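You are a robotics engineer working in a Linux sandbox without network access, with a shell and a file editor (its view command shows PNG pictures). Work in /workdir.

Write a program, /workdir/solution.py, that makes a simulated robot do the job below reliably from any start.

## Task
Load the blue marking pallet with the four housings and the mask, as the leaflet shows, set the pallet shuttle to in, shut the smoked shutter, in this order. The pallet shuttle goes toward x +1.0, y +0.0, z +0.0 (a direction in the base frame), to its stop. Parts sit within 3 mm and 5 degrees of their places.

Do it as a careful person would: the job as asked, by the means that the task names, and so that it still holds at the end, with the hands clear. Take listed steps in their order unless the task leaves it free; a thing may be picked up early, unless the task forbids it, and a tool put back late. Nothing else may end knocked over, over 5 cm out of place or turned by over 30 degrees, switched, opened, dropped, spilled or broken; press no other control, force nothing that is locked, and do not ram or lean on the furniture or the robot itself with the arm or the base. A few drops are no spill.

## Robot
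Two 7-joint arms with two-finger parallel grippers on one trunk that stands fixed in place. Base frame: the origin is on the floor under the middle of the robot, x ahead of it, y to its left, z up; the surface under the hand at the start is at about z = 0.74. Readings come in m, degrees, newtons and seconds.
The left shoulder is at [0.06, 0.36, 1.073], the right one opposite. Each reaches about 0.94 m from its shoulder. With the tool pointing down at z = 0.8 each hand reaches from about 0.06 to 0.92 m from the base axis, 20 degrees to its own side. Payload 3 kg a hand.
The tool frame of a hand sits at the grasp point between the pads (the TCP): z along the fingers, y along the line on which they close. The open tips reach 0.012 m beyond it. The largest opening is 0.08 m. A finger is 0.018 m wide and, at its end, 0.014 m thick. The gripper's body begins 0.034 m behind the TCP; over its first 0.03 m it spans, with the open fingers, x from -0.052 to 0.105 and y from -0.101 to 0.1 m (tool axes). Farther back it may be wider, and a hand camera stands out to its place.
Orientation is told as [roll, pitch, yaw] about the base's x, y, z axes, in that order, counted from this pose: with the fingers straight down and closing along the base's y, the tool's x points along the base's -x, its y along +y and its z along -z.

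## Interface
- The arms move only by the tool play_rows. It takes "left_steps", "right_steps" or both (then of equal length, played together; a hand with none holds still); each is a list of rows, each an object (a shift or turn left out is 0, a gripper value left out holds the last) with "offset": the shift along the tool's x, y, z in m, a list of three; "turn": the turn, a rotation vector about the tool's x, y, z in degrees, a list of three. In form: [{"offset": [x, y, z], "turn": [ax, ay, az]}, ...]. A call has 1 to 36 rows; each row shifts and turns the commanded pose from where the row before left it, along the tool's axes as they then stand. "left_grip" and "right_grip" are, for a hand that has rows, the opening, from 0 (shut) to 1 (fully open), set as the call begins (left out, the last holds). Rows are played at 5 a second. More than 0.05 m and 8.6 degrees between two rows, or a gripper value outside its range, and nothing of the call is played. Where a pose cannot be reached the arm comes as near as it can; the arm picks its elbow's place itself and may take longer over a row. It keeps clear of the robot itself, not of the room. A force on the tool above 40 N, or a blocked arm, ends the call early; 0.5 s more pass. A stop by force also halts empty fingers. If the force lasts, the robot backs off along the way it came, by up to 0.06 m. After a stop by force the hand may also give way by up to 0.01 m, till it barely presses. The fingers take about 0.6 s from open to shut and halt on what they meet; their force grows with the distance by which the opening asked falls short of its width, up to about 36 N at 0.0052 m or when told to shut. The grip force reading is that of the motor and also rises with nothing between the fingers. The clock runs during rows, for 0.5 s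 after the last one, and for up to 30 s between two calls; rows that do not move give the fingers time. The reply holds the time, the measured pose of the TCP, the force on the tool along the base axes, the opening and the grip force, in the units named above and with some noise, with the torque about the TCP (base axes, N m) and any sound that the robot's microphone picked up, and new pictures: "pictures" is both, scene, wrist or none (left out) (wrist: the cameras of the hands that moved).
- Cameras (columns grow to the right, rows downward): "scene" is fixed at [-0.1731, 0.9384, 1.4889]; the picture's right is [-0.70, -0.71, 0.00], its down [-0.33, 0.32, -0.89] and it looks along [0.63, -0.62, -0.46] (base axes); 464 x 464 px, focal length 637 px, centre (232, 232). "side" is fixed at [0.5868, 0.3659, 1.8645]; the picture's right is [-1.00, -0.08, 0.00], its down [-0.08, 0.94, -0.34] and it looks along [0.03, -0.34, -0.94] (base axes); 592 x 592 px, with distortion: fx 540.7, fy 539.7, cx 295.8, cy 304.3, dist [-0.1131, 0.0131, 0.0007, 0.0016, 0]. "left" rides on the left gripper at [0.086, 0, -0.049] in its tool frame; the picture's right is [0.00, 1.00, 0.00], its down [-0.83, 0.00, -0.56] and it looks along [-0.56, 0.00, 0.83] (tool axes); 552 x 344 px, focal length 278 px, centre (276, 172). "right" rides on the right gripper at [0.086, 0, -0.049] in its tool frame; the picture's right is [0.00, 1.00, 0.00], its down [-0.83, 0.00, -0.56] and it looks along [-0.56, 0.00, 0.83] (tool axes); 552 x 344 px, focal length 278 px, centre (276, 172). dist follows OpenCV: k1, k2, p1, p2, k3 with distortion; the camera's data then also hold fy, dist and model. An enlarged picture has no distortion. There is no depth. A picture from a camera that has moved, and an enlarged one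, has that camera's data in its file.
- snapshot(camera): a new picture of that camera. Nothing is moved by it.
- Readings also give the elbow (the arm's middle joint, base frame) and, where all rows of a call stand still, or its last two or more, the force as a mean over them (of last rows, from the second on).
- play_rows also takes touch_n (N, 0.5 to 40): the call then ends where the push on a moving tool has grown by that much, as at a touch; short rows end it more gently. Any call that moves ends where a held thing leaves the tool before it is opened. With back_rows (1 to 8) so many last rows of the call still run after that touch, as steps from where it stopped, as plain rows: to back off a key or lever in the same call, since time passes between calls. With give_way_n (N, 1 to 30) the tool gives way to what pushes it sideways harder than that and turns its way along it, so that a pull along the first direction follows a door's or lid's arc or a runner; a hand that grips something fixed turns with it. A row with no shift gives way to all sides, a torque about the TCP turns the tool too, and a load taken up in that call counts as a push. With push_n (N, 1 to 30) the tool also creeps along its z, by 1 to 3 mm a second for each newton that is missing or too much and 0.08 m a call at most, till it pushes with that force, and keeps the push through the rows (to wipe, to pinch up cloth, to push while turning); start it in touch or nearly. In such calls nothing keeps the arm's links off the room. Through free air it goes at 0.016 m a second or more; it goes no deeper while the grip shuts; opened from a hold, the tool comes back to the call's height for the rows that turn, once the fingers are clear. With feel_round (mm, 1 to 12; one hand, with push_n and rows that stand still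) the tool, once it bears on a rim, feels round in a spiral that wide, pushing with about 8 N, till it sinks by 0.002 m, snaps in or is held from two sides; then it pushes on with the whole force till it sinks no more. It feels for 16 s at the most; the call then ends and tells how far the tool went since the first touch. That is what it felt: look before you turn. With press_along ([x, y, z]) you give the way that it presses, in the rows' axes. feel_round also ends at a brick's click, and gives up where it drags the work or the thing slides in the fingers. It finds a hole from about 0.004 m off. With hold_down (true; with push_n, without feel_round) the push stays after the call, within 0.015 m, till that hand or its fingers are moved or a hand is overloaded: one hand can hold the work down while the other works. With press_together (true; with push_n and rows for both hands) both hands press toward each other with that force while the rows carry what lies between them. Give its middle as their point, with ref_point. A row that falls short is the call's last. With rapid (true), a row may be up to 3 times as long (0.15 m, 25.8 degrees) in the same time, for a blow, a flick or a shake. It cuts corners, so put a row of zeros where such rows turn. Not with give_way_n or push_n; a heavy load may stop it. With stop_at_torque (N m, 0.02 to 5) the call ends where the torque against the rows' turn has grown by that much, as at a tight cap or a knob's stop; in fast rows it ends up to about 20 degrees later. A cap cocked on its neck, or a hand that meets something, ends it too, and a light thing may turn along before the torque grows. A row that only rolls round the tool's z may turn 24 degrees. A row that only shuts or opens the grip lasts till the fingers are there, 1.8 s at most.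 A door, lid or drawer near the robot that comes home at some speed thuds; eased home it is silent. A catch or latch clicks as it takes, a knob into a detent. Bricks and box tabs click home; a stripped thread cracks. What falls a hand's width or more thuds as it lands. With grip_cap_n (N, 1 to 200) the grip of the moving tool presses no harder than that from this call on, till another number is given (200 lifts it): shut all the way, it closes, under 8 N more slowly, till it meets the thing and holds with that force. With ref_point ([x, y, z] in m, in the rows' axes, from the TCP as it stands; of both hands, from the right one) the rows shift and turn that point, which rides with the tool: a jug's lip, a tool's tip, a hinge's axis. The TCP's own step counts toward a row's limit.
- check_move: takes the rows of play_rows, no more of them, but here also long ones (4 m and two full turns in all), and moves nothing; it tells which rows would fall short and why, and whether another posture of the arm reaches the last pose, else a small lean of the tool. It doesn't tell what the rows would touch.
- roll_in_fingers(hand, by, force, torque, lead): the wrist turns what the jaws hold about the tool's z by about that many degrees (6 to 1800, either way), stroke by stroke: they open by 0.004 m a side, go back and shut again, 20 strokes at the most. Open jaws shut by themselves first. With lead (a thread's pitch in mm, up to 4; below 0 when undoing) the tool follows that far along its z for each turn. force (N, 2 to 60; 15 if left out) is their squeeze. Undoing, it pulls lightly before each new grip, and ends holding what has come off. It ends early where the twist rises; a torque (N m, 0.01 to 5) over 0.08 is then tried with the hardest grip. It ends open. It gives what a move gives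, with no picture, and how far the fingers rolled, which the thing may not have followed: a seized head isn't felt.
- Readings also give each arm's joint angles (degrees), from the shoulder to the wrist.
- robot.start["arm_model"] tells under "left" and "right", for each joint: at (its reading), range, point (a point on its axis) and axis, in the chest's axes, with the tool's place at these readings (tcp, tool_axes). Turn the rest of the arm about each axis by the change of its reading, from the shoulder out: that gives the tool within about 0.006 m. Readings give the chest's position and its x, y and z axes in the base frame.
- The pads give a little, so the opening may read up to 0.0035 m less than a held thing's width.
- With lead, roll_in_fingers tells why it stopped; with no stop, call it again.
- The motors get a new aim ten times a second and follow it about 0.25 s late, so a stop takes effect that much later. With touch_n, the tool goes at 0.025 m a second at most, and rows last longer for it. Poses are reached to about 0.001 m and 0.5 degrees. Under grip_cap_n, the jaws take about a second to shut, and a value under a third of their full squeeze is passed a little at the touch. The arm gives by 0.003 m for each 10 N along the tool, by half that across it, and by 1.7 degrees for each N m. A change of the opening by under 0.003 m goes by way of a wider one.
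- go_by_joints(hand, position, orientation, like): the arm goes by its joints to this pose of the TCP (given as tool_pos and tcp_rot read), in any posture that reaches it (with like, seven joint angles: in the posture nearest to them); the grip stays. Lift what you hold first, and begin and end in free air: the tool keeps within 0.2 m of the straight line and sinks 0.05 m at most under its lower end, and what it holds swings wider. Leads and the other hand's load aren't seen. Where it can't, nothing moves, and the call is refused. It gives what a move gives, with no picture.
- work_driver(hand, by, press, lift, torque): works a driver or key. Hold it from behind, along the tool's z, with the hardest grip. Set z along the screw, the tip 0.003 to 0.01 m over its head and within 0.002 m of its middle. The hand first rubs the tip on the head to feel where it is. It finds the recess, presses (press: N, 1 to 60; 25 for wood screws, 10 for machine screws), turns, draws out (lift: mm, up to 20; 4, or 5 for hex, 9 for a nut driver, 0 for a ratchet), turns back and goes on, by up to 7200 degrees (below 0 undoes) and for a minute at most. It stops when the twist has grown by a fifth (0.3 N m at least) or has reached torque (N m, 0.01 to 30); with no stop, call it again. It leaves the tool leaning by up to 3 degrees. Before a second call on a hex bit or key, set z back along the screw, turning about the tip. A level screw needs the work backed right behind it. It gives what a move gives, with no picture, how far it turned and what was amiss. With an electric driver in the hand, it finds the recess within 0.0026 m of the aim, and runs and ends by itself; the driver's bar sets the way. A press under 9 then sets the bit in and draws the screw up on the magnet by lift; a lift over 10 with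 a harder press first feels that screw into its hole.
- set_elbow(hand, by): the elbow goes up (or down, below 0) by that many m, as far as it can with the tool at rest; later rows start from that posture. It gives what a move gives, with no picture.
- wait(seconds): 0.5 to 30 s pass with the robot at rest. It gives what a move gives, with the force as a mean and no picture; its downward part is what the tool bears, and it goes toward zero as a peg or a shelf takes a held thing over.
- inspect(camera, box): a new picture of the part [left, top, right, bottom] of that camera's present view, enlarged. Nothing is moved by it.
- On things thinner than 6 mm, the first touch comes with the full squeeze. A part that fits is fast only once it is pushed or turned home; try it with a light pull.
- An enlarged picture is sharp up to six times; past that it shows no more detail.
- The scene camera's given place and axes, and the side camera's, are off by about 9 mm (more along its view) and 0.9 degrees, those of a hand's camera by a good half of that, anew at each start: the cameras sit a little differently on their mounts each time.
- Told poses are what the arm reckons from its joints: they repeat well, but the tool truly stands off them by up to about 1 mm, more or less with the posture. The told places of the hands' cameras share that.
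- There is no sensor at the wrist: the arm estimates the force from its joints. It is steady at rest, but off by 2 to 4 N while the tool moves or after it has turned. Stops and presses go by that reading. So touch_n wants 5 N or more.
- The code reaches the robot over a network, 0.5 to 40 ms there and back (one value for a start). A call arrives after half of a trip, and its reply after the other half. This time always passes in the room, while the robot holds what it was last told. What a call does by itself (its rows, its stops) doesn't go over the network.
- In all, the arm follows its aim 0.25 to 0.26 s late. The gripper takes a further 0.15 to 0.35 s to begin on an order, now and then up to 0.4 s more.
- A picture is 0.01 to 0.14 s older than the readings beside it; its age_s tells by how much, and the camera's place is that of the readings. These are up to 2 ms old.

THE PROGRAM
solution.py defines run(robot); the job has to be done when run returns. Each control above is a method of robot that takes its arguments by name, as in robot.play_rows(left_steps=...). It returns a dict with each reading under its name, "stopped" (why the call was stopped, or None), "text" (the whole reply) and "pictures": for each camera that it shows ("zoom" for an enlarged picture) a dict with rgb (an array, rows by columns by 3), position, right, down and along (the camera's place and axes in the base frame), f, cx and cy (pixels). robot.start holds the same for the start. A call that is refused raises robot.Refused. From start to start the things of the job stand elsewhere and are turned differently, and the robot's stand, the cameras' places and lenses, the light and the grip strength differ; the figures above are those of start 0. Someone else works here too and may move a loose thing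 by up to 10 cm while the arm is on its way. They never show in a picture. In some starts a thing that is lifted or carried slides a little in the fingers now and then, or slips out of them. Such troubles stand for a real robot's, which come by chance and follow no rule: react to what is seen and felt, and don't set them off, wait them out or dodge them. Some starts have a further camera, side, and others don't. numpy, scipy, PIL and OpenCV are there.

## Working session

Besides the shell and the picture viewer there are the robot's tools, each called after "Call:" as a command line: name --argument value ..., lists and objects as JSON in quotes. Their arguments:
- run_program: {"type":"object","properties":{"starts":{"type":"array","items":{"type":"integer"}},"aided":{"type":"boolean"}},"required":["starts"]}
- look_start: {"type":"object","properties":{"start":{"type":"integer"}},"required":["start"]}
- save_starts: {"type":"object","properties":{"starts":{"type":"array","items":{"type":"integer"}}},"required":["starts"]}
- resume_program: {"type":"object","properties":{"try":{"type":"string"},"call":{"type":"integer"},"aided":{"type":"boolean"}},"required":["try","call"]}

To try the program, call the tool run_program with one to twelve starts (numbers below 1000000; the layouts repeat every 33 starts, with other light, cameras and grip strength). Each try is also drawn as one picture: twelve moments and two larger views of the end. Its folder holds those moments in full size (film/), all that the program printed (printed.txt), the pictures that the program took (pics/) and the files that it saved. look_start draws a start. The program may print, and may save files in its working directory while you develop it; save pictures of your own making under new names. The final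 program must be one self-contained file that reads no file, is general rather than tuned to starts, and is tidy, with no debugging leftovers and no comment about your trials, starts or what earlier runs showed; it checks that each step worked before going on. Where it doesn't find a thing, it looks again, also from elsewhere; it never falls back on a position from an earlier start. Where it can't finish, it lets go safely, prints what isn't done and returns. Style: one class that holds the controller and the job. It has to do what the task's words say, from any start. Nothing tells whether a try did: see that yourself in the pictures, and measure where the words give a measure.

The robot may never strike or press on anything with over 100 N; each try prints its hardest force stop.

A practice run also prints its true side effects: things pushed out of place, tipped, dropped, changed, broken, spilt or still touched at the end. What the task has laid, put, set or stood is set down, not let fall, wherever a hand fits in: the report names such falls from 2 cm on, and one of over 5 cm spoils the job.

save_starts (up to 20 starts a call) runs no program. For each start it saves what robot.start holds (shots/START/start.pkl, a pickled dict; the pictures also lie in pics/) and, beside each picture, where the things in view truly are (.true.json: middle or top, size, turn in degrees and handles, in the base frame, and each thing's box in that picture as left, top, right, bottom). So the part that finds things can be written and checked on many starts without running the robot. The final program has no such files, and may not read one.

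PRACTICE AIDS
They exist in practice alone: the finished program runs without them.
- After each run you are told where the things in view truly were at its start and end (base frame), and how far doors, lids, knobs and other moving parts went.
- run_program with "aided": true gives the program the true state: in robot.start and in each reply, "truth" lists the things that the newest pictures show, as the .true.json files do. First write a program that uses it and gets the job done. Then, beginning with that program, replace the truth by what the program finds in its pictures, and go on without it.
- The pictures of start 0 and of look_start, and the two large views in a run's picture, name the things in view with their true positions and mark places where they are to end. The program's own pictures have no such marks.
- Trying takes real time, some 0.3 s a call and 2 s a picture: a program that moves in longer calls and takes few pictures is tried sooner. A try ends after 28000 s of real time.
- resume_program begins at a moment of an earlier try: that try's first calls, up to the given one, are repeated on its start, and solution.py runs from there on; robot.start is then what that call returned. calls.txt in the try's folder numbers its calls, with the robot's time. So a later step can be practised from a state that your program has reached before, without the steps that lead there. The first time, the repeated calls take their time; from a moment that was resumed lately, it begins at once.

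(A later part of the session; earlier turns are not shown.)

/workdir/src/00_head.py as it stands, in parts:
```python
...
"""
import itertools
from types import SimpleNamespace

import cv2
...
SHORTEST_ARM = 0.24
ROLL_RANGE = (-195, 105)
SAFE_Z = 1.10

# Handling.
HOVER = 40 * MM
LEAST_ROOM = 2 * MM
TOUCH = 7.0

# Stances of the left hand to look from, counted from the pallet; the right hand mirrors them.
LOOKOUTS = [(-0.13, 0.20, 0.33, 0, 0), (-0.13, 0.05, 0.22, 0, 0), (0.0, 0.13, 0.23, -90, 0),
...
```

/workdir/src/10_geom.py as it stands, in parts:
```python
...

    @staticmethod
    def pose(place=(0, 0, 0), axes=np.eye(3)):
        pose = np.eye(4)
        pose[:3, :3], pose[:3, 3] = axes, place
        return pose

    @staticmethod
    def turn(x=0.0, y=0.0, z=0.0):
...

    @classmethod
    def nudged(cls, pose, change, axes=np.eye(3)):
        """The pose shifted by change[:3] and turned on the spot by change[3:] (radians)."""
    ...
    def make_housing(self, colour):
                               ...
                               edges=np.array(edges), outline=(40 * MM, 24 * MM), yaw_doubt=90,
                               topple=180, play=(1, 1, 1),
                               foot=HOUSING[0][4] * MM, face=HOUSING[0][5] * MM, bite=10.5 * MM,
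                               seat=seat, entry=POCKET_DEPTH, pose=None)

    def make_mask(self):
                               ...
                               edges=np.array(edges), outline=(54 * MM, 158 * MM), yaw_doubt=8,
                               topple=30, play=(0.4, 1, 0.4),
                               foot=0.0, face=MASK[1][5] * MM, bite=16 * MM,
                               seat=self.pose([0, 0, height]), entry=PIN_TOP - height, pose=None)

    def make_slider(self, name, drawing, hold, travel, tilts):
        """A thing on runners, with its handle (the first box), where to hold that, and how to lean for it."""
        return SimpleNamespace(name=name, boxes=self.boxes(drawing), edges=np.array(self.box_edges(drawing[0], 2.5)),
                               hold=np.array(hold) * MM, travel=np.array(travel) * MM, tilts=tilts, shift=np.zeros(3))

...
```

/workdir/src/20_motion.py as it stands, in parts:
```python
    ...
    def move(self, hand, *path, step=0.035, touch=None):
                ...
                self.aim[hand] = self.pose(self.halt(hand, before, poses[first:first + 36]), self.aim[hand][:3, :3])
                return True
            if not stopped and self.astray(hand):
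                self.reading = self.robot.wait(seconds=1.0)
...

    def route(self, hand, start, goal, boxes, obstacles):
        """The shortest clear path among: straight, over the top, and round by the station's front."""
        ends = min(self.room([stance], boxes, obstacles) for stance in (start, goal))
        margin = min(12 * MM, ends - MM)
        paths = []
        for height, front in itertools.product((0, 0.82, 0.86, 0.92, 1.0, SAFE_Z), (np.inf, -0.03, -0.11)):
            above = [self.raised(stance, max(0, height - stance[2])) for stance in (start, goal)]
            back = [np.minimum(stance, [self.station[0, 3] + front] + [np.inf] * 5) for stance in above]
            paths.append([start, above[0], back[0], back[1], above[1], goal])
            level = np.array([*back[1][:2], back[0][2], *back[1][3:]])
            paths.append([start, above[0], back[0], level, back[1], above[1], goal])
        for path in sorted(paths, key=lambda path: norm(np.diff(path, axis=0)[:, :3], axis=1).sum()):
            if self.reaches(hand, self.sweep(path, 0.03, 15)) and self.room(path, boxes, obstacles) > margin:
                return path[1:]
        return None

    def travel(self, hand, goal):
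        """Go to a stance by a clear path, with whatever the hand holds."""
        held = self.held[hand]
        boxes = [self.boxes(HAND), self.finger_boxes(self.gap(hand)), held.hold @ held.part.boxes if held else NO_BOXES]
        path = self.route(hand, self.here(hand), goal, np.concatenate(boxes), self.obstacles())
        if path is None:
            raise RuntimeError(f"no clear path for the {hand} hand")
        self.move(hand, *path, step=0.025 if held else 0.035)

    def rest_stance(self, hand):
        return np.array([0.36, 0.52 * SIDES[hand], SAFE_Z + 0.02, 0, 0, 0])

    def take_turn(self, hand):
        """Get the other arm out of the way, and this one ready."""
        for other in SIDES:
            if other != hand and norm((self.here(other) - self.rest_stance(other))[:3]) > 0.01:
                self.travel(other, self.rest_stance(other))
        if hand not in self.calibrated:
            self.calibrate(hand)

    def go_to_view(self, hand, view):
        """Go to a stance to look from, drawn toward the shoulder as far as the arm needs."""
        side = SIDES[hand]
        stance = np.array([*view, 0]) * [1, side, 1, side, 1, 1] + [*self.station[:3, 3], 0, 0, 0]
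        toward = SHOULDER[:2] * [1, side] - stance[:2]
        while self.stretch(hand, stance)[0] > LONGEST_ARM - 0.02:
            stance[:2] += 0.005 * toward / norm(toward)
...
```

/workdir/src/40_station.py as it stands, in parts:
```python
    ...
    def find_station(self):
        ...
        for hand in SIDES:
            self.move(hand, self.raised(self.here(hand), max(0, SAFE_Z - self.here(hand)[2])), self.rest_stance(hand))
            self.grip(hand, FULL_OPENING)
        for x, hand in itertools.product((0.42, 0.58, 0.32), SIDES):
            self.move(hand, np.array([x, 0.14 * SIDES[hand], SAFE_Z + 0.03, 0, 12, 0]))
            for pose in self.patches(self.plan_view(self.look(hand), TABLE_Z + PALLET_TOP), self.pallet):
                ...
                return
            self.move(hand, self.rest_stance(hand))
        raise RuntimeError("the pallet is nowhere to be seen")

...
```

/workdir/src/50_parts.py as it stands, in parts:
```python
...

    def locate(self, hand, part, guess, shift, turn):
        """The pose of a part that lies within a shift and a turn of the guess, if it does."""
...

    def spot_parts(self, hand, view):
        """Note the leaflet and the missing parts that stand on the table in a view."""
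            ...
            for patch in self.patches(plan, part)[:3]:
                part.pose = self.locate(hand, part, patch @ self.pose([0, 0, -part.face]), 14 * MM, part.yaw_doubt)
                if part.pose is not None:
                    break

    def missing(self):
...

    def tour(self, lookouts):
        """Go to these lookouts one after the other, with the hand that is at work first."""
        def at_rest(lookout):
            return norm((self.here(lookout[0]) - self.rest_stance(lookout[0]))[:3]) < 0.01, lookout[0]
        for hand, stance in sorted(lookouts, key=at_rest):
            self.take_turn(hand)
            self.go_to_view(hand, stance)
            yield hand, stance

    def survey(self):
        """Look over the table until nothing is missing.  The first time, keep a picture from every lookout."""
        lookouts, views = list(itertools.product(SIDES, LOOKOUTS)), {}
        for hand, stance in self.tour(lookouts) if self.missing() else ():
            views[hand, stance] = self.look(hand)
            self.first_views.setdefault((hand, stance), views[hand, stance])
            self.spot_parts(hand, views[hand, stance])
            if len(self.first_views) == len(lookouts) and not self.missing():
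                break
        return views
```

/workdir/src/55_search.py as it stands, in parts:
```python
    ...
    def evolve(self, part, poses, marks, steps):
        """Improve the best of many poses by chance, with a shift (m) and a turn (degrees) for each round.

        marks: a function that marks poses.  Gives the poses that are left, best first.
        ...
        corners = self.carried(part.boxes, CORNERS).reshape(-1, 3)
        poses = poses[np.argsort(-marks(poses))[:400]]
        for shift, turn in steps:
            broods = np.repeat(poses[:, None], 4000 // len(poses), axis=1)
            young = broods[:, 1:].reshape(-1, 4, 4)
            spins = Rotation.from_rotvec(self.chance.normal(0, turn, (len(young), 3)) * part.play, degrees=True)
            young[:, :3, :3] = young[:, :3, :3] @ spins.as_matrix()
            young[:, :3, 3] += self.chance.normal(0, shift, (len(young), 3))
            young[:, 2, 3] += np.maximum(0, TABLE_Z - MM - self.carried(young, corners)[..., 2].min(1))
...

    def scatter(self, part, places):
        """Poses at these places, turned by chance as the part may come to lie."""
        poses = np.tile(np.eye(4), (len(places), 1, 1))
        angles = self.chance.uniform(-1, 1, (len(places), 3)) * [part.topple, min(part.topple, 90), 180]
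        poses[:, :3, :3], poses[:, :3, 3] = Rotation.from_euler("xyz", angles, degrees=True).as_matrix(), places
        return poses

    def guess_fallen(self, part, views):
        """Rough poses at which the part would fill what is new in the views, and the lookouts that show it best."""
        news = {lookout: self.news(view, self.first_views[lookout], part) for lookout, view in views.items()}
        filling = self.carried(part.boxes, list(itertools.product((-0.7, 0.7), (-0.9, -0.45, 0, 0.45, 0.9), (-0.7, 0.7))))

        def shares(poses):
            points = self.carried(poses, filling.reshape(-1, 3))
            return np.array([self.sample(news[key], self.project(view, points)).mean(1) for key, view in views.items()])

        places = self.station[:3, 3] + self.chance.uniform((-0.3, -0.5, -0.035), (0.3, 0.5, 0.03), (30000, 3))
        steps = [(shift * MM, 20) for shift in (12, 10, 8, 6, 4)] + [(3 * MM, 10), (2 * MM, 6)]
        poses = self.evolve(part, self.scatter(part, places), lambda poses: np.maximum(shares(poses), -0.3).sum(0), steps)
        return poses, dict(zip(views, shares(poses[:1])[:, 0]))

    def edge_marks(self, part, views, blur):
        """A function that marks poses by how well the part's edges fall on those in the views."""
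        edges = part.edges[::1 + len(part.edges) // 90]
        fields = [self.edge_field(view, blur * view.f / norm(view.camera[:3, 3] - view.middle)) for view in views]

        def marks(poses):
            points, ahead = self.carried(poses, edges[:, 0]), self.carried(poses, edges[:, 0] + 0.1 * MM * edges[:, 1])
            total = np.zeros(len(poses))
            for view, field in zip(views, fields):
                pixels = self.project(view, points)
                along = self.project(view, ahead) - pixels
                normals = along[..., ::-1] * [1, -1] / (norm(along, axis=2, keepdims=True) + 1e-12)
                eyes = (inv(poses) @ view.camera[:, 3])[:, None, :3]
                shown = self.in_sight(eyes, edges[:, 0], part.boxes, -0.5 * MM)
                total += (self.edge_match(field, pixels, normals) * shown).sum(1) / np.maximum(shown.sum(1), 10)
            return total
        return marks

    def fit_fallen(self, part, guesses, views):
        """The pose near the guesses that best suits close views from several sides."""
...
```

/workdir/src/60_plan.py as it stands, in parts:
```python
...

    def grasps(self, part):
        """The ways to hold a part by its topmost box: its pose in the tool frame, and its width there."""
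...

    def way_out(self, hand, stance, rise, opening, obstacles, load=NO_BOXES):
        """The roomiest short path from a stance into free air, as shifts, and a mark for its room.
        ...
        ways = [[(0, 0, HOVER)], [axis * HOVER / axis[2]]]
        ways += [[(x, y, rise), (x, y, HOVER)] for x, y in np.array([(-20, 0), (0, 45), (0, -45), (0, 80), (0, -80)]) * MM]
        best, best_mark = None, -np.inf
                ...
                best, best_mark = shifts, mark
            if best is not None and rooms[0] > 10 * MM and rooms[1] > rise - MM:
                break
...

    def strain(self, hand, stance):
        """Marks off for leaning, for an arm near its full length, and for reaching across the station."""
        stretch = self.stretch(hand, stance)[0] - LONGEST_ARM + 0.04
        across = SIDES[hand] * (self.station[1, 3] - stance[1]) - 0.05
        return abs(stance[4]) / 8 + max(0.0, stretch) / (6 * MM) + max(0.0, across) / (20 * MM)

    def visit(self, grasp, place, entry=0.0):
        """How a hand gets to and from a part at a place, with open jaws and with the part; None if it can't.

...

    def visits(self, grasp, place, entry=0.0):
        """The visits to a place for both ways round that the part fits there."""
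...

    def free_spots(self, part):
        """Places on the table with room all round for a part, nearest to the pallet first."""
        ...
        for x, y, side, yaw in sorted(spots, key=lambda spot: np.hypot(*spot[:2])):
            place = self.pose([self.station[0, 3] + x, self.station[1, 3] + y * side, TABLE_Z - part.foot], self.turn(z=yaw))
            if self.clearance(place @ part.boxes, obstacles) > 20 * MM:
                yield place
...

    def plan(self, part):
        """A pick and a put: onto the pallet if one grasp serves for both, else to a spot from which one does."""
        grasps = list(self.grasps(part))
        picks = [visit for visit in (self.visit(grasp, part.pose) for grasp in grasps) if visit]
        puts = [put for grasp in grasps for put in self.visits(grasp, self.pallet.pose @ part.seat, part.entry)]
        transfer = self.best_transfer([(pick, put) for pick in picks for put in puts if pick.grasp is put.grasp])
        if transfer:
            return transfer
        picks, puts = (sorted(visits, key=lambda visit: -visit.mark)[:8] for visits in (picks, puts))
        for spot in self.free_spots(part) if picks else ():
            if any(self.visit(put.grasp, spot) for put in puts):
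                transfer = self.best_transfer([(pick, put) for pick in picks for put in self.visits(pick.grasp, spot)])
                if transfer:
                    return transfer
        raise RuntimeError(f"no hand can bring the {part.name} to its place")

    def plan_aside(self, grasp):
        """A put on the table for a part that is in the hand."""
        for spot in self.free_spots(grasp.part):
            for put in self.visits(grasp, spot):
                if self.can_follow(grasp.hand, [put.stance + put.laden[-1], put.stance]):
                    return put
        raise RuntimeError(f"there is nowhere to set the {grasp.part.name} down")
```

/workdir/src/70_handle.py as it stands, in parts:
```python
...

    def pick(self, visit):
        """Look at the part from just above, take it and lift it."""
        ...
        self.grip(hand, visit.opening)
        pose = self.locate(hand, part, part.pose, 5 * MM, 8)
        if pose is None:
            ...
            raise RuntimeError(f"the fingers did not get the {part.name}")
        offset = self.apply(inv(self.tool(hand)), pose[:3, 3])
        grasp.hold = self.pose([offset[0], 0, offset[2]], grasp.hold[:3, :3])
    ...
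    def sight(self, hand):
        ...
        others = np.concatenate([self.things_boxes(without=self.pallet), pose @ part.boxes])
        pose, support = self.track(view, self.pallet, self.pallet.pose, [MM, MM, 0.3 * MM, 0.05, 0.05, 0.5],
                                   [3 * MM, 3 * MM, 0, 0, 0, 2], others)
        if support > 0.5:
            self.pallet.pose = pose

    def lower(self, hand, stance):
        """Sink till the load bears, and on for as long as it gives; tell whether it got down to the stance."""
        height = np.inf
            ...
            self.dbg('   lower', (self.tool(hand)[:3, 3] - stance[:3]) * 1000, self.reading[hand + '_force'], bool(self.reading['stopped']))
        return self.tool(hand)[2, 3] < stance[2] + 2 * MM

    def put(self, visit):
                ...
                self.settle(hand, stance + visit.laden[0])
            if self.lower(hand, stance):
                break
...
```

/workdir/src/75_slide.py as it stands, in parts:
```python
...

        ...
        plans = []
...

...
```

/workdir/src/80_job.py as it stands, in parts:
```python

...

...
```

```bash
cd /workdir && python3 - <<'EOF'
s=open('src/55_search.py').read()
a=s.index('    def scatter(')
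s=s[:a]+'''    def scatter(self, part, places):
        """Poses at these places, turned by chance as the part may come to lie; half of them lie flat."""
        poses = np.tile(np.eye(4), (len(places), 1, 1))
        angles = self.chance.uniform(-1, 1, (len(places), 3)) * [part.topple, min(part.topple, 60), 180]
        angles[::2, :2] = np.round(angles[::2, :2] / 90) * 90
        poses[:, :3, :3], poses[:, :3, 3] = Rotation.from_euler("xyz", angles, degrees=True).as_matrix(), places
        return poses

    def guess_fallen(self, part, views):
        """The rough pose at which the part best fills what is new in the views."""
        news = [(view, self.news(view, self.first_views[lookout], part)) for lookout, view in views.items()]
        grid = list(itertools.product((-0.7, 0.7), np.linspace(-0.9, 0.9, 5), (-0.7, 0.7)))
        filling = self.carried(part.boxes, grid).reshape(-1, 3)

        def marks(poses):
            points = self.carried(poses, filling)
            return sum(np.maximum(self.sample(new, self.project(view, points)).mean(1), -0.3) for view, new in news)

        places = self.station[:3, 3] + self.chance.uniform((-0.3, -0.5, -0.035), (0.3, 0.5, 0.03), (30000, 3))
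        return self.evolve(part, self.scatter(part, places), marks, [12, 10, 8, 6, 4, 3, 2])[0]

    def edge_marks(self, part, views, place, blur):
        """A function that marks poses near a place by how well the part's edges fall on those in the views."""
        edges = part.edges[::1 + len(part.edges) // 75]
        fields = [self.edge_field(view, blur * view.f / norm(view.camera[:3, 3] - place)) for view in views]

        def marks(poses):
            points, ahead = (self.carried(poses, edges[:, 0] + step * edges[:, 1]) for step in (0, 0.1 * MM))
            total = np.zeros(len(poses))
            for view, field in zip(views, fields):
                pixels = self.project(view, points)
                along = self.project(view, ahead) - pixels
                normals = along[..., ::-1] * [1, -1] / (norm(along, axis=2, keepdims=True) + 1e-12)
                eyes = (view.camera[:3, 3] - poses[:, None, :3, 3]) @ poses[:, :3, :3]
                shown = self.in_sight(eyes, edges[:, 0], part.boxes, -0.5 * MM)
                total += (self.edge_match(field, pixels, normals) * shown).sum(1) / np.maximum(shown.sum(1), 10)
            return total / len(views)
        return marks

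    def fit_fallen(self, part, guess, views):
        """The pose near the guess that best suits close views from several sides, and its mark."""
        place = guess[:3, 3]
        poses = self.scatter(part, place + self.chance.normal(0, 8 * MM, (16000, 3)))
        if part.topple < 90:
            poses[:, :3, :3] = guess[:3, :3] @ Rotation.from_rotvec(self.chance.normal(0, 10, (16000, 3)), degrees=True).as_matrix()
        for blur, steps in ((2.5 * MM, [4, 3, 3, 2, 2]), (MM, [1.5, 1, 1, 0.5, 0.5])):
            marks = self.edge_marks(part, views, place, blur)
            poses = self.evolve(part, poses, marks, steps)
        return poses[0], marks(poses[:1])[0]

    def hole_mark(self, view, part, pose):
        """Above 0 if a view shows the holes in the part's top face, below 0 if it would but does not."""
        others = self.scenery(without=part)
        pose, _ = self.fit(view, part, pose, [2 * MM] * 3 + [3] * 3, others)
        toward = view.camera[:3, 3] - pose[:3, 3]
        facing = pose[:3, 2] @ toward / norm(toward)
        rims = self.visible_edges(view, part.holes, pose, others)
        if facing < 0.15 or len(rims) < 8:
            return 0.0
        points, _, normals = self.image_edges(view, rims, pose)
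        shifts = np.array(list(itertools.product(np.linspace(-1.2, 1.2, 9), repeat=2))) * MM @ pose[:3, :2].T
        field = self.edge_field(view, 0.3 * MM * view.f / norm(toward))
        match = self.edge_match(field, self.project(view, points + shifts[:, None]), normals).mean(1).max()
        return facing * (match - HOLE_MATCH)
'''
s=s.replace('''        """Improve the best of many poses by chance, with a shift (m) and a turn (degrees) for each round.
''','''        """Improve the best of many poses by chance, in rounds with these step sizes (mm).
''').replace("for shift, turn in steps:","for step in steps:").replace("self.chance.normal(0, turn, (len(young), 3)) * part.play, degrees=True)","self.chance.normal(0, step * MM, (len(young), 3)) * 1.5 / levers)").replace("self.chance.normal(0, shift, (len(young), 3))","self.chance.normal(0, step * MM, (len(young), 3))")
s=s.replace('''        poses = poses[np.argsort(-marks(poses))[:400]]
''','''        levers = np.array([norm(np.cross(corners, axis), axis=1).max() for axis in np.eye(3)])
        poses = poses[np.argsort(-marks(poses))[:400]]
''')
open('src/55_search.py','w').write(s)
def sub(path, old, new, count=1):
    s=open(path).read()
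    assert s.count(old)==count, (path, old, s.count(old))
    open(path,'w').write(s.replace(old,new))
G='src/10_geom.py'
sub(G,"topple=180, play=(1, 1, 1),","topple=180, holes=SimpleNamespace(boxes=self.boxes(HOUSING), edges=np.array(edges[-16:])),")
sub(G,"topple=30, play=(0.4, 1, 0.4),","topple=30, holes=None,")
sub('src/00_head.py',"TOUCH = 7.0\n","TOUCH = 7.0\nHOLE_MATCH = 0.2\n")
EOF
cat > s2.py <<'EOF'
from drops import *
import time
from ov import overlay
def prep(r):
    j=job(int(r['run'].split('start')[1])); j.station=r['station']; j.leaflet=r['leaflet']
    for t in j.parts+[j.pallet]: t.pose=r['poses'][t.name]
    j.first_views={k:view(r['run'],n) for k,n in r['first'].items()}
    part=[p for p in j.parts if p.name==r['part']][0]
    return j,part,{k:view(r['run'],n) for k,n in r['whole'].items()}
def centre(j,part,P): return j.apply(P,[0,0,0.0115 if part.name=='mask' else 0])
def tilt(P): return np.degrees(np.arccos(np.clip(P[2,2],-1,1)))
def rank(j,part,G,k):
    v=j.first_views[k]; pts=j.surround(part,G,0); pts=(pts+pts.mean(0))/2
    seen=j.in_sight(v.camera[:3,3],pts,np.concatenate([v.fingers,j.scenery(part)]),-3*MM)&j.inside(v,j.project(v,pts),10)
    return norm(v.camera[:3,3]-G[:3,3])-seen.mean()
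if __name__=='__main__':
    D=drops(sys.argv[1]); ims=[]
    for i in map(int,sys.argv[2:]) if len(sys.argv)>2 else range(len(D)):
        r=D[i]; j,part,views=prep(r); t0=time.time(); c=np.array(r['true']['centre'])
        G=j.guess_fallen(part,views); t1=time.time(); g=(centre(j,part,G)-c)*1000
        if norm(g)>50: G=j.pose(c-[0,0,0.011*(part.name=='mask')],j.turn(z=r['true']['yaw']+90))
        keys=sorted(r['zoom'],key=lambda k:rank(j,part,G,k))[:5]
        Z=[view(r['run'],r['zoom'][k]) for k in keys]
        P,m=j.fit_fallen(part,G,Z); H=''
        if part.holes:
            C=[P@j.pose(axes=j.turn(x=a)) for a in (0,90,180,270)]; M=np.array([[j.hole_mark(v,part,Q) for v in Z] for Q in C]); P=C[M.sum(1).argmax()]
            H='holes %s best %s'%(M.sum(1),M[M.sum(1).argmax()])
        print(i,r['run'][4:],part.name[:5],'t',r['true']['tilt'],'guess',g.round(),'fit',((centre(j,part,P)-c)*1000).round(1),'tilt %.0f'%tilt(P),'m %.2f'%m,H,'%.0f+%.0fs'%(t1-t0,time.time()-t1),flush=True)
        for v in Z[:3]: ims.append(overlay(j,v,[(part,P,NO_BOXES)],0.5,1.2))
    mont(ims,'v/a.png',6)
EOF
./build.sh dev_job.py && OMP_NUM_THREADS=1 python3 s2.py '015_*'
```

```text
0 start0 black t 90 guess [ 4. -1. -1.] fit [-0.1  0.   0.2] tilt 89 m 0.62 holes [ 0.13 -0.59 -0.09  0.  ] best [0.   0.   0.   0.13 0.  ] 1+6s
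1 start0 mask t 17 guess [  8. -14. -15.] fit [-0.4  0.1  0.4] tilt 18 m 0.59  2+11s
2 start11 silve t 13 guess [11. 12. -6.] fit [ 0.4 -0.3  0.4] tilt 12 m 0.55 holes [ 0.   -0.17  2.19 -0.08] best [0.4  0.45 0.45 0.49 0.39] 1+7s
3 start11 black t 90 guess [0. 1. 2.] fit [ 0.2 -0.5 -0.9] tilt 90 m 0.68 holes [ 0.   -0.48 -0.16  0.  ] best [0. 0. 0. 0. 0.] 2+6s
4 start11 gold  t 0 guess [-1. -2.  8.] fit [ 0.2 -1.1  0.7] tilt 2 m 0.70 holes [ 0.   -0.14  2.48 -0.06] best [0.55 0.57 0.42 0.52 0.41] 1+6s
5 start11 mask t 15 guess [  8. -10.  -9.] fit [-0.5 -1.1  0.2] tilt 15 m 0.62  2+12s
6 start2 gold  t 0 guess [-190.  639.   39.] fit [-0.8 -0.7  1.6] tilt 2 m 0.69 holes [ 0.   -0.01  2.18 -0.04] best [0.36 0.54 0.39 0.45 0.43] 1+6s
7 start2 mask t 0 guess [-164. -199.   40.] fit [-1.5 -2.1  2.6] tilt 0 m 0.66  2+11s
8 start8 gold  t 180 guess [-1. -3.  5.] fit [ 1.3 -1.5 -0.4] tilt 180 m 0.52 holes [ 0.   -0.05 -0.62 -0.05] best [0. 0. 0. 0. 0.] 1+6s
9 start9 red h t 22 guess [-0.  0. -1.] fit [-0.5 -0.   1.3] tilt 22 m 0.54 holes [ 0.   -0.03  2.32  0.04] best [0.57 0.5  0.37 0.34 0.53] 1+6s
10 start9 silve t 0 guess [ 1. -1.  5.] fit [0.1 1.2 0.7] tilt 2 m 0.47 holes [ 0.   -0.19  2.11 -0.1 ] best [0.43 0.39 0.42 0.44 0.44] 1+6s
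11 start9 black t 0 guess [ 2.  1. -4.] fit [-0.   1.9 -0. ] tilt 1 m 0.41 holes [ 0.   -0.12  1.58 -0.15] best [0.44 0.25 0.19 0.27 0.43] 1+6s
12 start9 gold  t 90 guess [1. 1. 3.] fit [-0.2  0.7  0.4] tilt 89 m 0.53 holes [ 0.19 -0.11 -0.05 -0.04] best [0.   0.   0.   0.19 0.  ] 1+6s
13 start9 mask t 7 guess [ 5. -7.  0.] fit [-0.3  1.6  2. ] tilt 7 m 0.44  2+11s
```

```bash
cd /workdir && python3 - <<'EOF'
def sub(path, old, new, count=1):
    s=open(path).read()
    assert s.count(old)==count, (path, old, s.count(old))
    open(path,'w').write(s.replace(old,new))
def cut(path, start, end, new):
    s=open(path).read(); a=s.index(start); b=s.index(end,a) if end else len(s)
    open(path,'w').write(s[:a]+new+s[b:])

H='src/00_head.py'
sub(H,'''ROLL_RANGE = (-195, 105)
SAFE_Z = 1.10
''','''ROLL_RANGE = (-195, 105)
SAFE_Z = 1.10
REST = (0.36, 0.52, 1.12, 0, 0, 0)
READY, READY_JOINTS = (0.62, 0.36, 1.14, 0, 0, 0), [0, 0, 0, 108, 0, 72, 0]
''')
sub(H,'''HOLE_MATCH = 0.2
''','''TILTS = (0, -10, 10, -20, 20, -32, 32, 45)
TILTS_ON_TABLE = (-20, 45)
SIDESTEPS = np.array([(-20, 0), (0, 45), (0, -45), (0, 80), (0, -80), (-50, 0)]) * MM
HOLE_MATCH = 0.27
''')

M='src/20_motion.py'
cut(M,'    def route(','    def go_to_view(','''    def route(self, hand, start, goal, boxes, obstacles):
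        """The shortest clear path among: straight, over the top, and round by the station's front."""
        margin = np.clip(min(self.room([stance], boxes, obstacles) for stance in (start, goal)) - MM, MM, 12 * MM)
        paths = []
        for height, front in itertools.product((0, 0.82, 0.86, 0.92, 1.0, SAFE_Z), (np.inf, -0.03, -0.11)):
            above = [self.raised(stance, max(0, height - stance[2])) for stance in (start, goal)]
            back = [np.minimum(stance, [self.station[0, 3] + front] + [np.inf] * 5) for stance in above]
            paths.append([start, above[0], back[0], back[1], above[1], goal])
            level = np.array([*back[1][:2], back[0][2], *back[1][3:]])
            paths.append([start, above[0], back[0], level, back[1], above[1], goal])
        for path in sorted(paths, key=lambda path: norm(np.diff(path, axis=0)[:, :3], axis=1).sum()):
            if self.reaches(hand, self.sweep(path[1:], 0.03, 15)) and self.room(path, boxes, obstacles) > margin:
                return path[1:]
        return None

    def escape(self, start, boxes, obstacles):
        """The short way up and aside that gains the most room."""
        ways = [start + np.pad([(0, 0, 0), (0, 0, rise), (x, y, rise), (x, y, HOVER)], ((0, 0), (0, 3)))
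                for x, y in [(0, 0), *SIDESTEPS] for rise in (15 * MM, 0)]
        return max(ways, key=lambda way: round(3 * self.room(way, boxes, obstacles)
                                               + min(self.room(way[-1:], boxes, obstacles), 12 * MM), 3))

    def follow_route(self, hand, goal):
        """Go to a stance by a clear path, with whatever the hand holds."""
        held = self.held[hand]
        load = held.hold @ held.part.boxes if held else NO_BOXES
        boxes = np.concatenate([self.boxes(HAND), self.finger_boxes(self.gap(hand)), load])
        path = self.route(hand, self.here(hand), goal, boxes, self.obstacles())
        if path is None:
            self.move(hand, *self.escape(self.here(hand), boxes, self.obstacles()), step=5 * MM, touch=2 * TOUCH)
            path = self.route(hand, self.here(hand), goal, boxes, self.obstacles())
        if path is None:
            raise RuntimeError(f"there is no clear path for the {hand} hand")
        self.move(hand, *path, step=0.025 if held else 0.035)

    def twisted(self, hand):
        """Whether the shoulder has swung round, which brings the arm close to its joints' limits."""
        return abs(self.reading[hand + "_joint angles"][0]) > 110

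    def untwist(self, hand):
        """Swing the shoulder back, at a stance where the upper arm stands upright."""
        ready = self.mirrored(hand, READY)
        self.follow_route(hand, ready)
        self.dbg('UNTWIST', hand, self.reading[hand + "_joint angles"])
        self.reading = self.robot.go_by_joints(hand=hand, position=ready[:3].tolist(), orientation=[0, 0, 0],
                                               like=READY_JOINTS)
        self.dbg('UNTWISTED', hand, self.reading[hand + "_joint angles"], self.reading['stopped'])
        self.aim[hand] = self.tool(hand)

    def travel(self, hand, goal):
        """Go to a stance, and get there in a sound posture."""
        for _ in range(2):
            if self.twisted(hand):
                self.untwist(hand)
            self.follow_route(hand, goal)
            if not self.twisted(hand):
                return

    @staticmethod
    def mirrored(hand, stance):
        """A stance of the left hand, as this hand takes it."""
        return np.array(stance) * [1, SIDES[hand], 1, SIDES[hand], 1, SIDES[hand]]

    def at_rest(self, hand):
        return norm((self.here(hand) - self.mirrored(hand, REST))[:3]) < 0.01

    def park(self, hand):
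        if not self.at_rest(hand):
            self.travel(hand, self.mirrored(hand, REST))

    def take_turn(self, hand):
        """Get the other arm out of the way, and this one ready."""
        self.park("right" if hand == "left" else "left")
        if hand not in self.calibrated:
            self.calibrate(hand)

''')
sub(M,'''        side = SIDES[hand]
        stance = np.array([*view, 0]) * [1, side, 1, side, 1, 1] + [*self.station[:3, 3], 0, 0, 0]
        toward = SHOULDER[:2] * [1, side] - stance[:2]
''','''        stance = self.mirrored(hand, [*view, 0]) + [*self.station[:3, 3], 0, 0, 0]
        toward = SHOULDER[:2] * [1, SIDES[hand]] - stance[:2]
''')
S='src/40_station.py'
sub(S,'''            self.move(hand, self.raised(self.here(hand), max(0, SAFE_Z - self.here(hand)[2])), self.rest_stance(hand))
''','''            above = self.raised(self.here(hand), max(0, SAFE_Z - self.here(hand)[2]))
            self.move(hand, above, self.mirrored(hand, REST))
''')
sub(S,'self.move(hand, np.array([x, 0.14 * SIDES[hand], SAFE_Z + 0.03, 0, 12, 0]))','self.move(hand, self.mirrored(hand, (x, 0.14, SAFE_Z + 0.03, 0, 12, 0)))')
sub(S,'''                return
            self.move(hand, self.rest_stance(hand))''','''                return True
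            self.move(hand, self.mirrored(hand, REST))''')

P='src/50_parts.py'
cut(P,'    def locate(','    def spot_parts(','''    def locate(self, hand, part, guess, ranges, spread):
        """Look for a part within the ranges about a guess; gives its pose and how well the picture bears it out."""
        others = self.scenery(without=part)
        view = self.look(hand, self.surround(part, guess, ranges[0] + 4 * MM))
        return self.fit(view, part, self.scan(view, part, guess, ranges, others), spread, others)

''')
sub(P,'''                part.pose = self.locate(hand, part, patch @ self.pose([0, 0, -part.face]), 14 * MM, part.yaw_doubt)
                if part.pose is not None:
                    break
''','''                pose, support = self.locate(hand, part, patch @ self.pose([0, 0, -part.face]),
                                            [14 * MM, 14 * MM, 0, 0, 0, part.yaw_doubt],
                                            [3 * MM, 3 * MM, 0.3 * MM, 0.01, 0.01, 5])
                if support > 0.6:
                    part.pose = pose
                    break
''')
cut(P,'    def tour(',None,'''    def tour(self, lookouts):
        """Go to these lookouts one after the other, with the hand that is at work first."""
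        for hand, stance in sorted(lookouts, key=lambda lookout: (self.at_rest(lookout[0]), lookout[0])):
            self.take_turn(hand)
            self.go_to_view(hand, stance)
            if self.gap(hand) < FULL_OPENING - 5 * MM:
                self.grip(hand, FULL_OPENING)
            yield hand, stance

    def survey(self):
        """Look over the table until nothing is missing.  The first time, keep a picture from every lookout."""
        lookouts = list(itertools.product(SIDES, LOOKOUTS))
        for hand, stance in self.tour(lookouts) if self.missing() else ():
            view = self.look(hand)
            self.first_views.setdefault((hand, stance), view)
            self.spot_parts(hand, view)
            if len(self.first_views) == len(lookouts) and not self.missing():
                return
''')

F='src/55_search.py'
s=open(F).read()
s=s.replace('''            poses[:, :3, :3] = guess[:3, :3] @ Rotation.from_rotvec(self.chance.normal(0, 10, (16000, 3)), degrees=True).as_matrix()
''','''            spins = Rotation.from_rotvec(self.chance.normal(0, 10, (len(poses), 3)), degrees=True)
            poses[:, :3, :3] = guess[:3, :3] @ spins.as_matrix()
''')
s+='''
    def examine(self, part, guess):
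        """Look closely at a place from several sides, and note how the part lies there, if it does."""
        points = self.surround(part, guess, 0)
        points = (points + points.mean(0)) / 2

        def rank(lookout):
            view = self.first_views[lookout]
            eye, hiding = view.camera[:3, 3], np.concatenate([view.fingers, self.scenery(without=part)])
            shown = self.in_sight(eye, points, hiding, -3 * MM) & self.inside(view, self.project(view, points), 10)
            return norm(eye - guess[:3, 3]) - shown.mean()

        around = self.surround(part, self.pose(guess[:3, 3]) if part.holes else guess, 20 * MM)
        views = [self.look(hand, around) for hand, _ in self.tour(sorted(self.first_views, key=rank)[:5])]
        pose, mark = self.fit_fallen(part, guess, views)
        if part.holes:
            rolled = [pose @ self.pose(axes=self.turn(x=roll)) for roll in (0, 180, 90, 270)]
            self.dbg('SEARCH holes', np.array([sum(self.hole_mark(view, part, pose) for view in views) for pose in rolled]))
            pose = max(rolled, key=lambda pose: sum(self.hole_mark(view, part, pose) for view in views))
        self.dbg('SEARCH', part.name, 'guess', guess[:3, 3] * 1000, 'found', pose[:3, 3] * 1000, 'tilt', self.slant(pose), 'mark', mark, [v.n for v in views])
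        part.pose = pose if mark > 0.3 else None

    def find(self, part):
        """Make sure of where a part is and, if it may have fallen, of how it lies."""
        self.survey()
        if part.pose is not None and part.may_have_fallen:
            self.examine(part, part.pose)
        if part.pose is None:
            views = {lookout: self.look(lookout[0]) for lookout in self.tour(self.first_views)}
            self.examine(part, self.guess_fallen(part, views))
        if part.pose is None:
            raise RuntimeError(f"the {part.name} is nowhere to be seen")
'''
open(F,'w').write(s)

G='src/10_geom.py'
sub(G,"entry=POCKET_DEPTH, pose=None)","entry=POCKET_DEPTH, pose=None, may_have_fallen=False)")
sub(G,"entry=PIN_TOP - height, pose=None)","entry=PIN_TOP - height, pose=None, may_have_fallen=False)")
sub(G,'''    @classmethod
    def boxes(cls, drawing):''','''    @staticmethod
    def slant(pose):
        """By how many degrees a pose is off the upright."""
        return np.degrees(np.arccos(np.clip(pose[2, 2], -1, 1)))

    @classmethod
    def boxes(cls, drawing):''')
sub(G,'''edges=np.array(self.box_edges(drawing[0], 2.5)),
                               hold=np.array(hold) * MM, travel=np.array(travel) * MM, tilts=tilts, shift=np.zeros(3))''','''edges=np.array(self.box_edges(drawing[0], 2.5)),
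                               hold=np.array(hold) * MM, travel=np.array(travel) * MM, tilts=tilts, shift=np.zeros(3))''')

L='src/60_plan.py'
cut(L,'    def grasps(','    def way_out(','''    def grasps(self, part, pose, offsets=((0, 0),)):
        """The ways to hold a part by its first box from above: its pose in the tool frame, and its width there.

        offsets: how far off the box's middle to take it, and how much less deep, as shares.
        """
        box = part.boxes[0]
        for turn in BOX_TURNS[(pose[:3, :3] @ BOX_TURNS)[:, 2, 2] > 0.6]:
            halves = np.abs(np.diag(box)[:3] @ turn)
            for hand, tilt, (aside, shallow) in itertools.product(SIDES, TILTS, offsets):
                tool = self.stance_poses([aside * halves[0], 0, halves[2] - (1 - shallow) * part.bite, 0, tilt, 0])[0]
                tool[:2, 3] -= 5 * MM * tool[:2, 2]
                tool[2, 3] += FINGER_TIP * abs(tool[2, 2]) + FINGER_HALF_WIDTH * abs(tool[2, 0])
                hold = inv(self.pose(box[:3, 3], turn) @ tool)
                yield SimpleNamespace(hand=hand, part=part, hold=hold, width=2 * halves[1])

''')
sub(L,"for x, y in np.array([(-20, 0), (0, 45), (0, -45), (0, 80), (0, -80)]) * MM]","for x, y in SIDESTEPS]")
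sub(L,"if best is not None and rooms[0] > 10 * MM and rooms[1] > rise - MM:","if best is not None and rooms[0] > 10 * MM and rooms[1] > min(rise - MM, 5 * MM):")
cut(L,'    def strain(','    def visit(','''    def strain(self, hand, stance):
        """Marks off for tilting, for a stretched arm, for reaching across, and for what has gone wrong before."""
        stretch = self.stretch(hand, stance)[0] - LONGEST_ARM + 0.04
        across = SIDES[hand] * (self.station[1, 3] - stance[1]) - 0.05
        failed = sum(np.exp(-norm((stance - other) / [0.03, 0.03, 0.03, 30, 30, 30])) for other in self.mishaps)
        return norm(stance[4:]) / 8 + max(0.0, stretch) / (6 * MM) + max(0.0, across) / (20 * MM) + 12 * failed

''')
cut(L,'    def visits(','    def free_spots(','''    def picks(self, part, offsets=((0, 0),)):
        """The visits that take a part from where it lies, rising straight until it is clear of all around it."""
        obstacles = self.scenery(without=part)
        for entry in np.arange(0, HOVER - 4 * MM, 3 * MM):
            if self.clearance(self.pose([0, 0, entry + 3 * MM]) @ part.pose @ part.boxes, obstacles) > LEAST_ROOM:
                break
        found = (self.visit(grasp, part.pose, entry) for grasp in self.grasps(part, part.pose, offsets))
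        return [visit for visit in found if visit]

    def landing(self, grasp, spot):
        """How a held part comes onto the table at a spot: as near to upright as the hand can turn it there."""
        stance = self.stance_at(grasp.hand, grasp.hold, spot)
        place = self.stance_poses([*stance[:4], np.clip(stance[4], *TILTS_ON_TABLE), 0])[0] @ grasp.hold
        place[:2, 3] = spot[:2, 3]
        place[2, 3] += TABLE_Z - self.carried(place @ grasp.part.boxes, CORNERS)[..., 2].min()
        return place

    def puts(self, grasp, spot=None):
        """The visits that bring a part to a spot on the table or else to its seat, for both ways round."""
        turns = [self.pose(axes=self.turn(z=yaw)) for yaw in (0, 180)]
        if spot is None:
            found = (self.visit(grasp, self.pallet.pose @ grasp.part.seat @ turn, grasp.part.entry) for turn in turns)
        else:
            found = (self.visit(grasp, self.landing(grasp, spot @ turn)) for turn in turns)
        return [visit for visit in found if visit]

''')
sub(L,'''            place = self.pose([self.station[0, 3] + x, self.station[1, 3] + y * side, TABLE_Z - part.foot], self.turn(z=yaw))
''','''            place = self.pose([*(self.station[:2, 3] + (x, y * side)), TABLE_Z - part.foot], self.turn(z=yaw))
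''')
cut(L,'    def plan(',None,'''    def plan(self, part):
        """A pick and a put: onto the pallet if one grasp serves for both, else to a better spot on the table."""
        picks = self.picks(part)
        direct = [(pick, put) for pick in picks for put in self.puts(pick.grasp)] if self.slant(part.pose) < 40 else []
        transfer = self.best_transfer(direct) or self.plan_via_table(part, picks)
        transfer = transfer or self.plan_via_table(part, self.picks(part, AWKWARD_OFFSETS))
        if transfer is None:
            raise RuntimeError(f"no hand can bring the {part.name} to its place")
        return transfer

    def plan_via_table(self, part, picks):
        """A transfer to a spot from which the part can be loaded.  One that lies wrong is turned over on the way."""
        def slant(pick):
            return max(self.slant(self.landing(pick.grasp, np.eye(4))), 20)
        onward = [put for grasp in self.grasps(part, part.seat) for put in self.puts(grasp)] if picks else []
        onward = sorted(onward, key=lambda put: -put.mark)[:8]
        picks = sorted(picks, key=lambda pick: slant(pick) - pick.mark)
        for some in (picks[:6], picks[6:18]):
            for spot in self.free_spots(part) if some else ():
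                if any(self.visit(put.grasp, spot) for put in onward):
                    good = [pick for pick in some if slant(pick) < slant(some[0]) + 15]
                    transfer = self.best_transfer([(pick, put) for pick in good for put in self.puts(pick.grasp, spot)])
                    if transfer:
                        return transfer
        return None

    def plan_aside(self, grasp):
        """A put on the table for a part that is in the hand."""
        for spot in self.free_spots(grasp.part):
            for put in self.puts(grasp, spot):
                if self.can_follow(grasp.hand, [put.stance + put.laden[-1], put.stance]):
                    return put
        raise RuntimeError(f"there is nowhere to set the {grasp.part.name} down")
''')
sub(H,"TILTS_ON_TABLE = (-20, 45)\n","TILTS_ON_TABLE = (-20, 45)\nAWKWARD_OFFSETS = [(-0.6, 0), (0.6, 0), (0, 0.35), (-0.7, 0.3), (0.7, 0.3)]\n")

A='src/70_handle.py'
cut(A,'        pose = self.locate(hand, part, part.pose, 5 * MM, 8)','        offset = ','''        pose, support = self.locate(hand, part, part.pose, [5 * MM, 5 * MM, 0, 0, 0, 8], [3 * MM, 3 * MM, MM, 1, 1, 5])
        if support < 0.4:
            raise self.mishap(visit, f"the {part.name} is not where it was seen")
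        part.pose = pose
        stance = self.stance_at(hand, grasp.hold, pose)
        self.move(hand, *(stance + visit.bare[::-1]), step=5 * MM, touch=TOUCH)
        if self.tool(hand)[2, 3] > stance[2] + 2 * MM:
            self.back_out(hand, stance + visit.bare)
            raise self.mishap(visit, f"the fingers met something on the way to the {part.name}")
        self.grip(hand, 0)
        self.held[hand] = grasp
        if not self.holding(hand):
            self.held[hand] = None
            self.grip(hand, visit.opening)
            self.move(hand, *(stance + visit.bare), step=10 * MM)
            raise self.mishap(visit, f"the fingers did not get the {part.name}")
''')
sub(A,'''    def pick(self, visit):''','''    def mishap(self, visit, reason):
        """The error for a visit that has failed, which later plans are to shun."""
        self.mishaps.append(visit.stance)
        return RuntimeError(reason)

    def back_out(self, hand, way):
        """Go on along a way out, from wherever on it the hand has stopped."""
        stances = self.sweep(way, 5 * MM, 5)
        self.move(hand, *stances[norm((stances - self.here(hand))[:, :3], axis=1).argmin():], step=10 * MM)

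    def pick(self, visit):''')
cut(A,'        pose, support = self.track(view, self.pallet,','    def lower(','''        pose, support = self.track(view, self.pallet, self.pallet.pose, [MM, MM, 0.3 * MM, 0.05, 0.05, 0.5],
                                   [10 * MM, 3 * MM, 0, 0, 0, 2], others)
        if support > 0.5:
            self.move_pallet(pose)

''')
sub(A,'''        """Sink till the load bears, and on for as long as it gives; tell whether it got down to the stance."""''','''        """Sink till the load bears, and on for as long as it gives; tell how far above the stance that ends."""''')
sub(A,"        return self.tool(hand)[2, 3] < stance[2] + 2 * MM\n","        return self.tool(hand)[2, 3] - stance[2]\n")
cut(A,'''            if self.lower(hand, stance):''',None,'''            if self.lower(hand, stance) < (2 * MM if visit.entry else 10 * MM):
                break
            self.back_out(hand, [stance, *(stance + visit.laden)])
        else:
            raise self.mishap(visit, f"the {part.name} does not go into its place")
        self.grip(hand, visit.opening)
        self.held[hand], part.pose = None, place
        self.move(hand, *(stance + visit.bare), step=10 * MM)
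        if visit.entry:
            self.check_seat(hand, part)

    def check_seat(self, hand, part):
        """Make sure that a part that has been let go sits in its place, the right way up."""
        view = self.look(hand, self.surround(part, part.pose, 8 * MM))
        pose, support = self.fit(view, part, part.pose, [MM, MM, MM, 1, 1, 1], self.things_boxes(without=part))
        self.dbg('   shows', part.name, (pose[:3, 3] - part.pose[:3, 3]) * 1000, support, part.holes and self.hole_mark(view, part, pose))
        if support < 0.5 or not self.near(pose, part.pose) or (part.holes and self.hole_mark(view, part, pose) < 0):
            part.pose = None
            raise RuntimeError(f"the {part.name} does not seem to sit in its place")

    @staticmethod
    def near(pose, other):
        """Whether two poses agree, with a half turn about the upright counting as none."""
        between = inv(other) @ pose
        turned = np.abs(between[:3, :3] - np.diag([between[0, 0]] * 2 + [1])).max()
        return norm(between[:3, 3]) < 2.5 * MM and turned < 0.06

    def seated(self, part):
        return part.pose is not None and self.near(part.pose, self.pallet.pose @ part.seat)

    def move_pallet(self, pose):
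        """Note a new pose of the pallet, with the parts on it and the shuttle under it."""
        for part in filter(self.seated, self.parts):
            part.pose = pose @ inv(self.pallet.pose) @ part.pose
        self.pallet.pose = pose
        self.shuttle.shift = np.array([pose[0, 3] - self.station[0, 3], 0, 0])

    def empty_hands(self):
        """Set down what is still held, and open the fingers that have lost their part."""
        for hand in SIDES:
            if self.holding(hand):
                self.put(self.plan_aside(self.held[hand]))
            elif self.held[hand]:
                self.grip(hand, self.held[hand].width + 8 * MM)
                self.held[hand] = None
''')

D='src/75_slide.py'
cut(D,'        if slider is self.shuttle:\n            for thing','    def plan_slide(','''        if slider is self.shuttle:
            self.move_pallet(self.pose(shift - slider.shift) @ self.pallet.pose)
        slider.shift = shift

''')
sub(D,'''        self.shift_slider(slider, slider.travel)
        then''','''        self.shift_slider(slider, slider.travel)
        then''')
cut(D,'        plans = []',None,'''        plans = []
        for hand, tilt in itertools.product(SIDES, slider.tilts):
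            start, end = (np.array([*(self.station[:3, 3] + slider.hold + at), 0, tilt, 0])
                          for at in (shift, slider.travel))
            way_in, in_mark = self.way_out(hand, start, 0.0, opening, now)
            way_out, out_mark = self.way_out(hand, end, 0.0, opening, then)
            if way_in is not None and way_out is not None:
                mark = min(in_mark, out_mark) - self.stretch(hand, end)[0] / 0.02 - self.strain(hand, start)
                plans.append(SimpleNamespace(hand=hand, stance=start, end=end, opening=opening,
                                             way_in=way_in, way_out=way_out, mark=mark))
        for plan in sorted(plans, key=lambda plan: -plan.mark):
            if self.can_follow(plan.hand, [plan.stance + plan.way_in[-1], plan.stance, plan.end]):
                return plan
        raise RuntimeError(f"no hand can work the {slider.name}")

    def sight_slider(self, hand, slider):
        """Note where the camera shows a slider along its runners, if it makes it out."""
        self.go_to_view(hand, CABIN_VIEW)
        way = slider.travel / norm(slider.travel)
        if slider is self.shuttle:
            thing, pose, others = self.pallet, self.pallet.pose, self.things_boxes(without=self.pallet)
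        else:
            thing, pose, others = slider, self.station @ self.pose(slider.shift), NO_BOXES
        view = self.look(hand, self.surround(thing, pose, 20 * MM))
        found, support = self.track(view, thing, pose, [*(np.abs(way) * 2 * MM + 0.5 * MM), 0.3, 0.3, 0.3],
                                    [*(np.abs(way) * 15 * MM), 0, 0, 0], others)
        self.dbg('   slider seen', slider.name, (found[:3, 3] - pose[:3, 3]) * 1000, support)
        if support > 0.5:
            self.shift_slider(slider, slider.shift + way * (way @ (found[:3, 3] - pose[:3, 3])))

    def slide(self, slider):
        """Take a slider by its handle and ease it to its stop; tell whether it stays there."""
        plan = self.plan_slide(slider)
        hand, way = plan.hand, np.pad(slider.travel / norm(slider.travel), (0, 3))
        self.travel(hand, plan.stance + plan.way_in[-1])
        self.grip(hand, plan.opening)
        if self.move(hand, *(plan.stance + plan.way_in[::-1]), step=5 * MM, touch=TOUCH):
            self.back_out(hand, plan.stance + plan.way_in)
            raise self.mishap(plan, f"the fingers met something on the way to the {slider.name}")
        self.grip(hand, 0)
        stopped = False
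        try:
            if abs(self.gap(hand) - 2 * slider.boxes[0, 1, 1]) < 4 * MM:
                stopped = (self.move(hand, plan.end - 6 * MM * way, step=5 * MM, touch=2 * TOUCH)
                           or self.move(hand, plan.end + 10 * MM * way, step=1.5 * MM, touch=1.5 * TOUCH))
        finally:
            short = (plan.end - self.stance(hand, self.tool(hand))) @ way
            self.dbg('slid', slider.name, hand, stopped, short * 1000, self.gap(hand) * 1000, self.reading[hand + '_force'])
            at_stop = stopped and short < 5 * MM
            self.grip(hand, plan.opening)
            self.shift_slider(slider, slider.travel - (0 if at_stop else max(short, 0)) * way[:3])
        if at_stop:
            self.move(hand, *(self.here(hand) + plan.way_out), step=10 * MM)
        self.sight_slider(hand, slider)
        if not at_stop or (slider.travel - slider.shift) @ way[:3] > 3 * MM:
            raise self.mishap(plan, f"the {slider.name} has not come to its stop")
        return True
''')

open('src/80_job.py','w').write('''
    # ------------------------------------------------------------------ the job

    def load(self, part):
        """Make one transfer of a part toward its place on the pallet; tell whether it sits there now."""
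        try:
            self.empty_hands()
            self.find(part)
            if not self.seated(part):
                upright = self.slant(part.pose) < 40
                pick, put = self.plan(part)
                self.dbg('plan', part.name, pick.grasp.hand, pick.stance * [1000, 1000, 1000, 1, 1, 1], put.stance * [1000, 1000, 1000, 1, 1, 1], put.entry, 'slant', self.slant(part.pose), self.slant(put.place))
                self.pick(pick)
                self.put(put)
                part.may_have_fallen = not upright or self.slant(put.place) > 3
            return self.seated(part)
        except (RuntimeError, self.robot.Refused):
            part.may_have_fallen = True
            for loose in itertools.filterfalse(self.seated, self.parts):
                loose.pose = None
            raise

    def persist(self, step, tries):
        """Repeat a step until it says that it is done, taking it up again after each mishap."""
        for _ in range(tries):
            try:
                if step():
                    return True
            except (RuntimeError, self.robot.Refused) as mishap:
                self.dbg('TROUBLE', mishap)
                print(f"Mishap: {mishap}.")
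        return False

    def withdraw(self):
        """Leave the hands empty and clear of everything."""
        self.empty_hands()
        for hand in SIDES:
            self.park(hand)
        return True

    def do(self):
        steps = [("find the station", self.find_station, 1)]
        steps += [(f"load the {part.name}", partial(self.load, part), 12) for part in self.parts]
        steps += [("set the shuttle to in", partial(self.slide, self.shuttle), 4),
                  ("shut the shutter", partial(self.slide, self.shutter), 4)]
        while steps and self.persist(*steps[0][1:]):
            steps.pop(0)
        if self.station is not None and not self.persist(self.withdraw, 3):
            steps.append(("take the hands away",))
        if steps:
            print(f"Not done: {', '.join(step[0] for step in steps)}.")
        else:
            print("Done: the pallet is loaded, the shuttle is in and the shutter is shut.")
''')
sub(H,"import itertools\n","import itertools\nfrom functools import partial\n")
sub('src/dev_common.py',"        if touched:\n","        self.dbg('      j', hand, self.here(hand) * [1000, 1000, 1000, 1, 1, 1], self.reading[hand + '_joint angles']) if len(path) > 4 else 0\n        if touched:\n")
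EOF
sed -i 's/j.rest_stance(h)/j.mirrored(h,REST)/g' t4.py && ./build.sh dev_job.py && OMP_NUM_THREADS=1 python3 t4.py 0 1 2 3 | cut -c1-260
```

```text
0 0.69 red l(y-122>-90 t-10 m15,12) | sil r(y123>90 t-0 m16,7) | bla l(y-84>-90 t-0 m16,11) | gol r(y38>90 t-10 m15,12) | gre l(y-59>0 t-20 m11,14) 2s
1 0.69 red l(y-66>-90 t10 m15,12) | sil r(y171>90 t-0 m10,11) | bla l(y-79>-90 t-0 m16,11) | gol r(y28>90 t10 m15,12) | gre l(y-64>0 t-20 m9,14) 2s
2 0.48 red l(y-69>-90 t10 m15,12) | sil r(y135>90 t-0 m16,11) | bla l(y-15>-90 t-0 m16,11) | gol r(y65>90 t-10 m15,12) | gre l(y-116>0 t-10 m15,15) 3s
3 0.43 red l(y-78>-90 t10 m15,12) | sil r(y46>90 t-0 m16,11) | bla l(y72>-180 t32 m12,10 ASIDE) l(y-90>-90 t-0 m13,11) | gol r(y106>90 t-10 m15,12) | gre l(y40>0 t-0 m16,16) 3s
```

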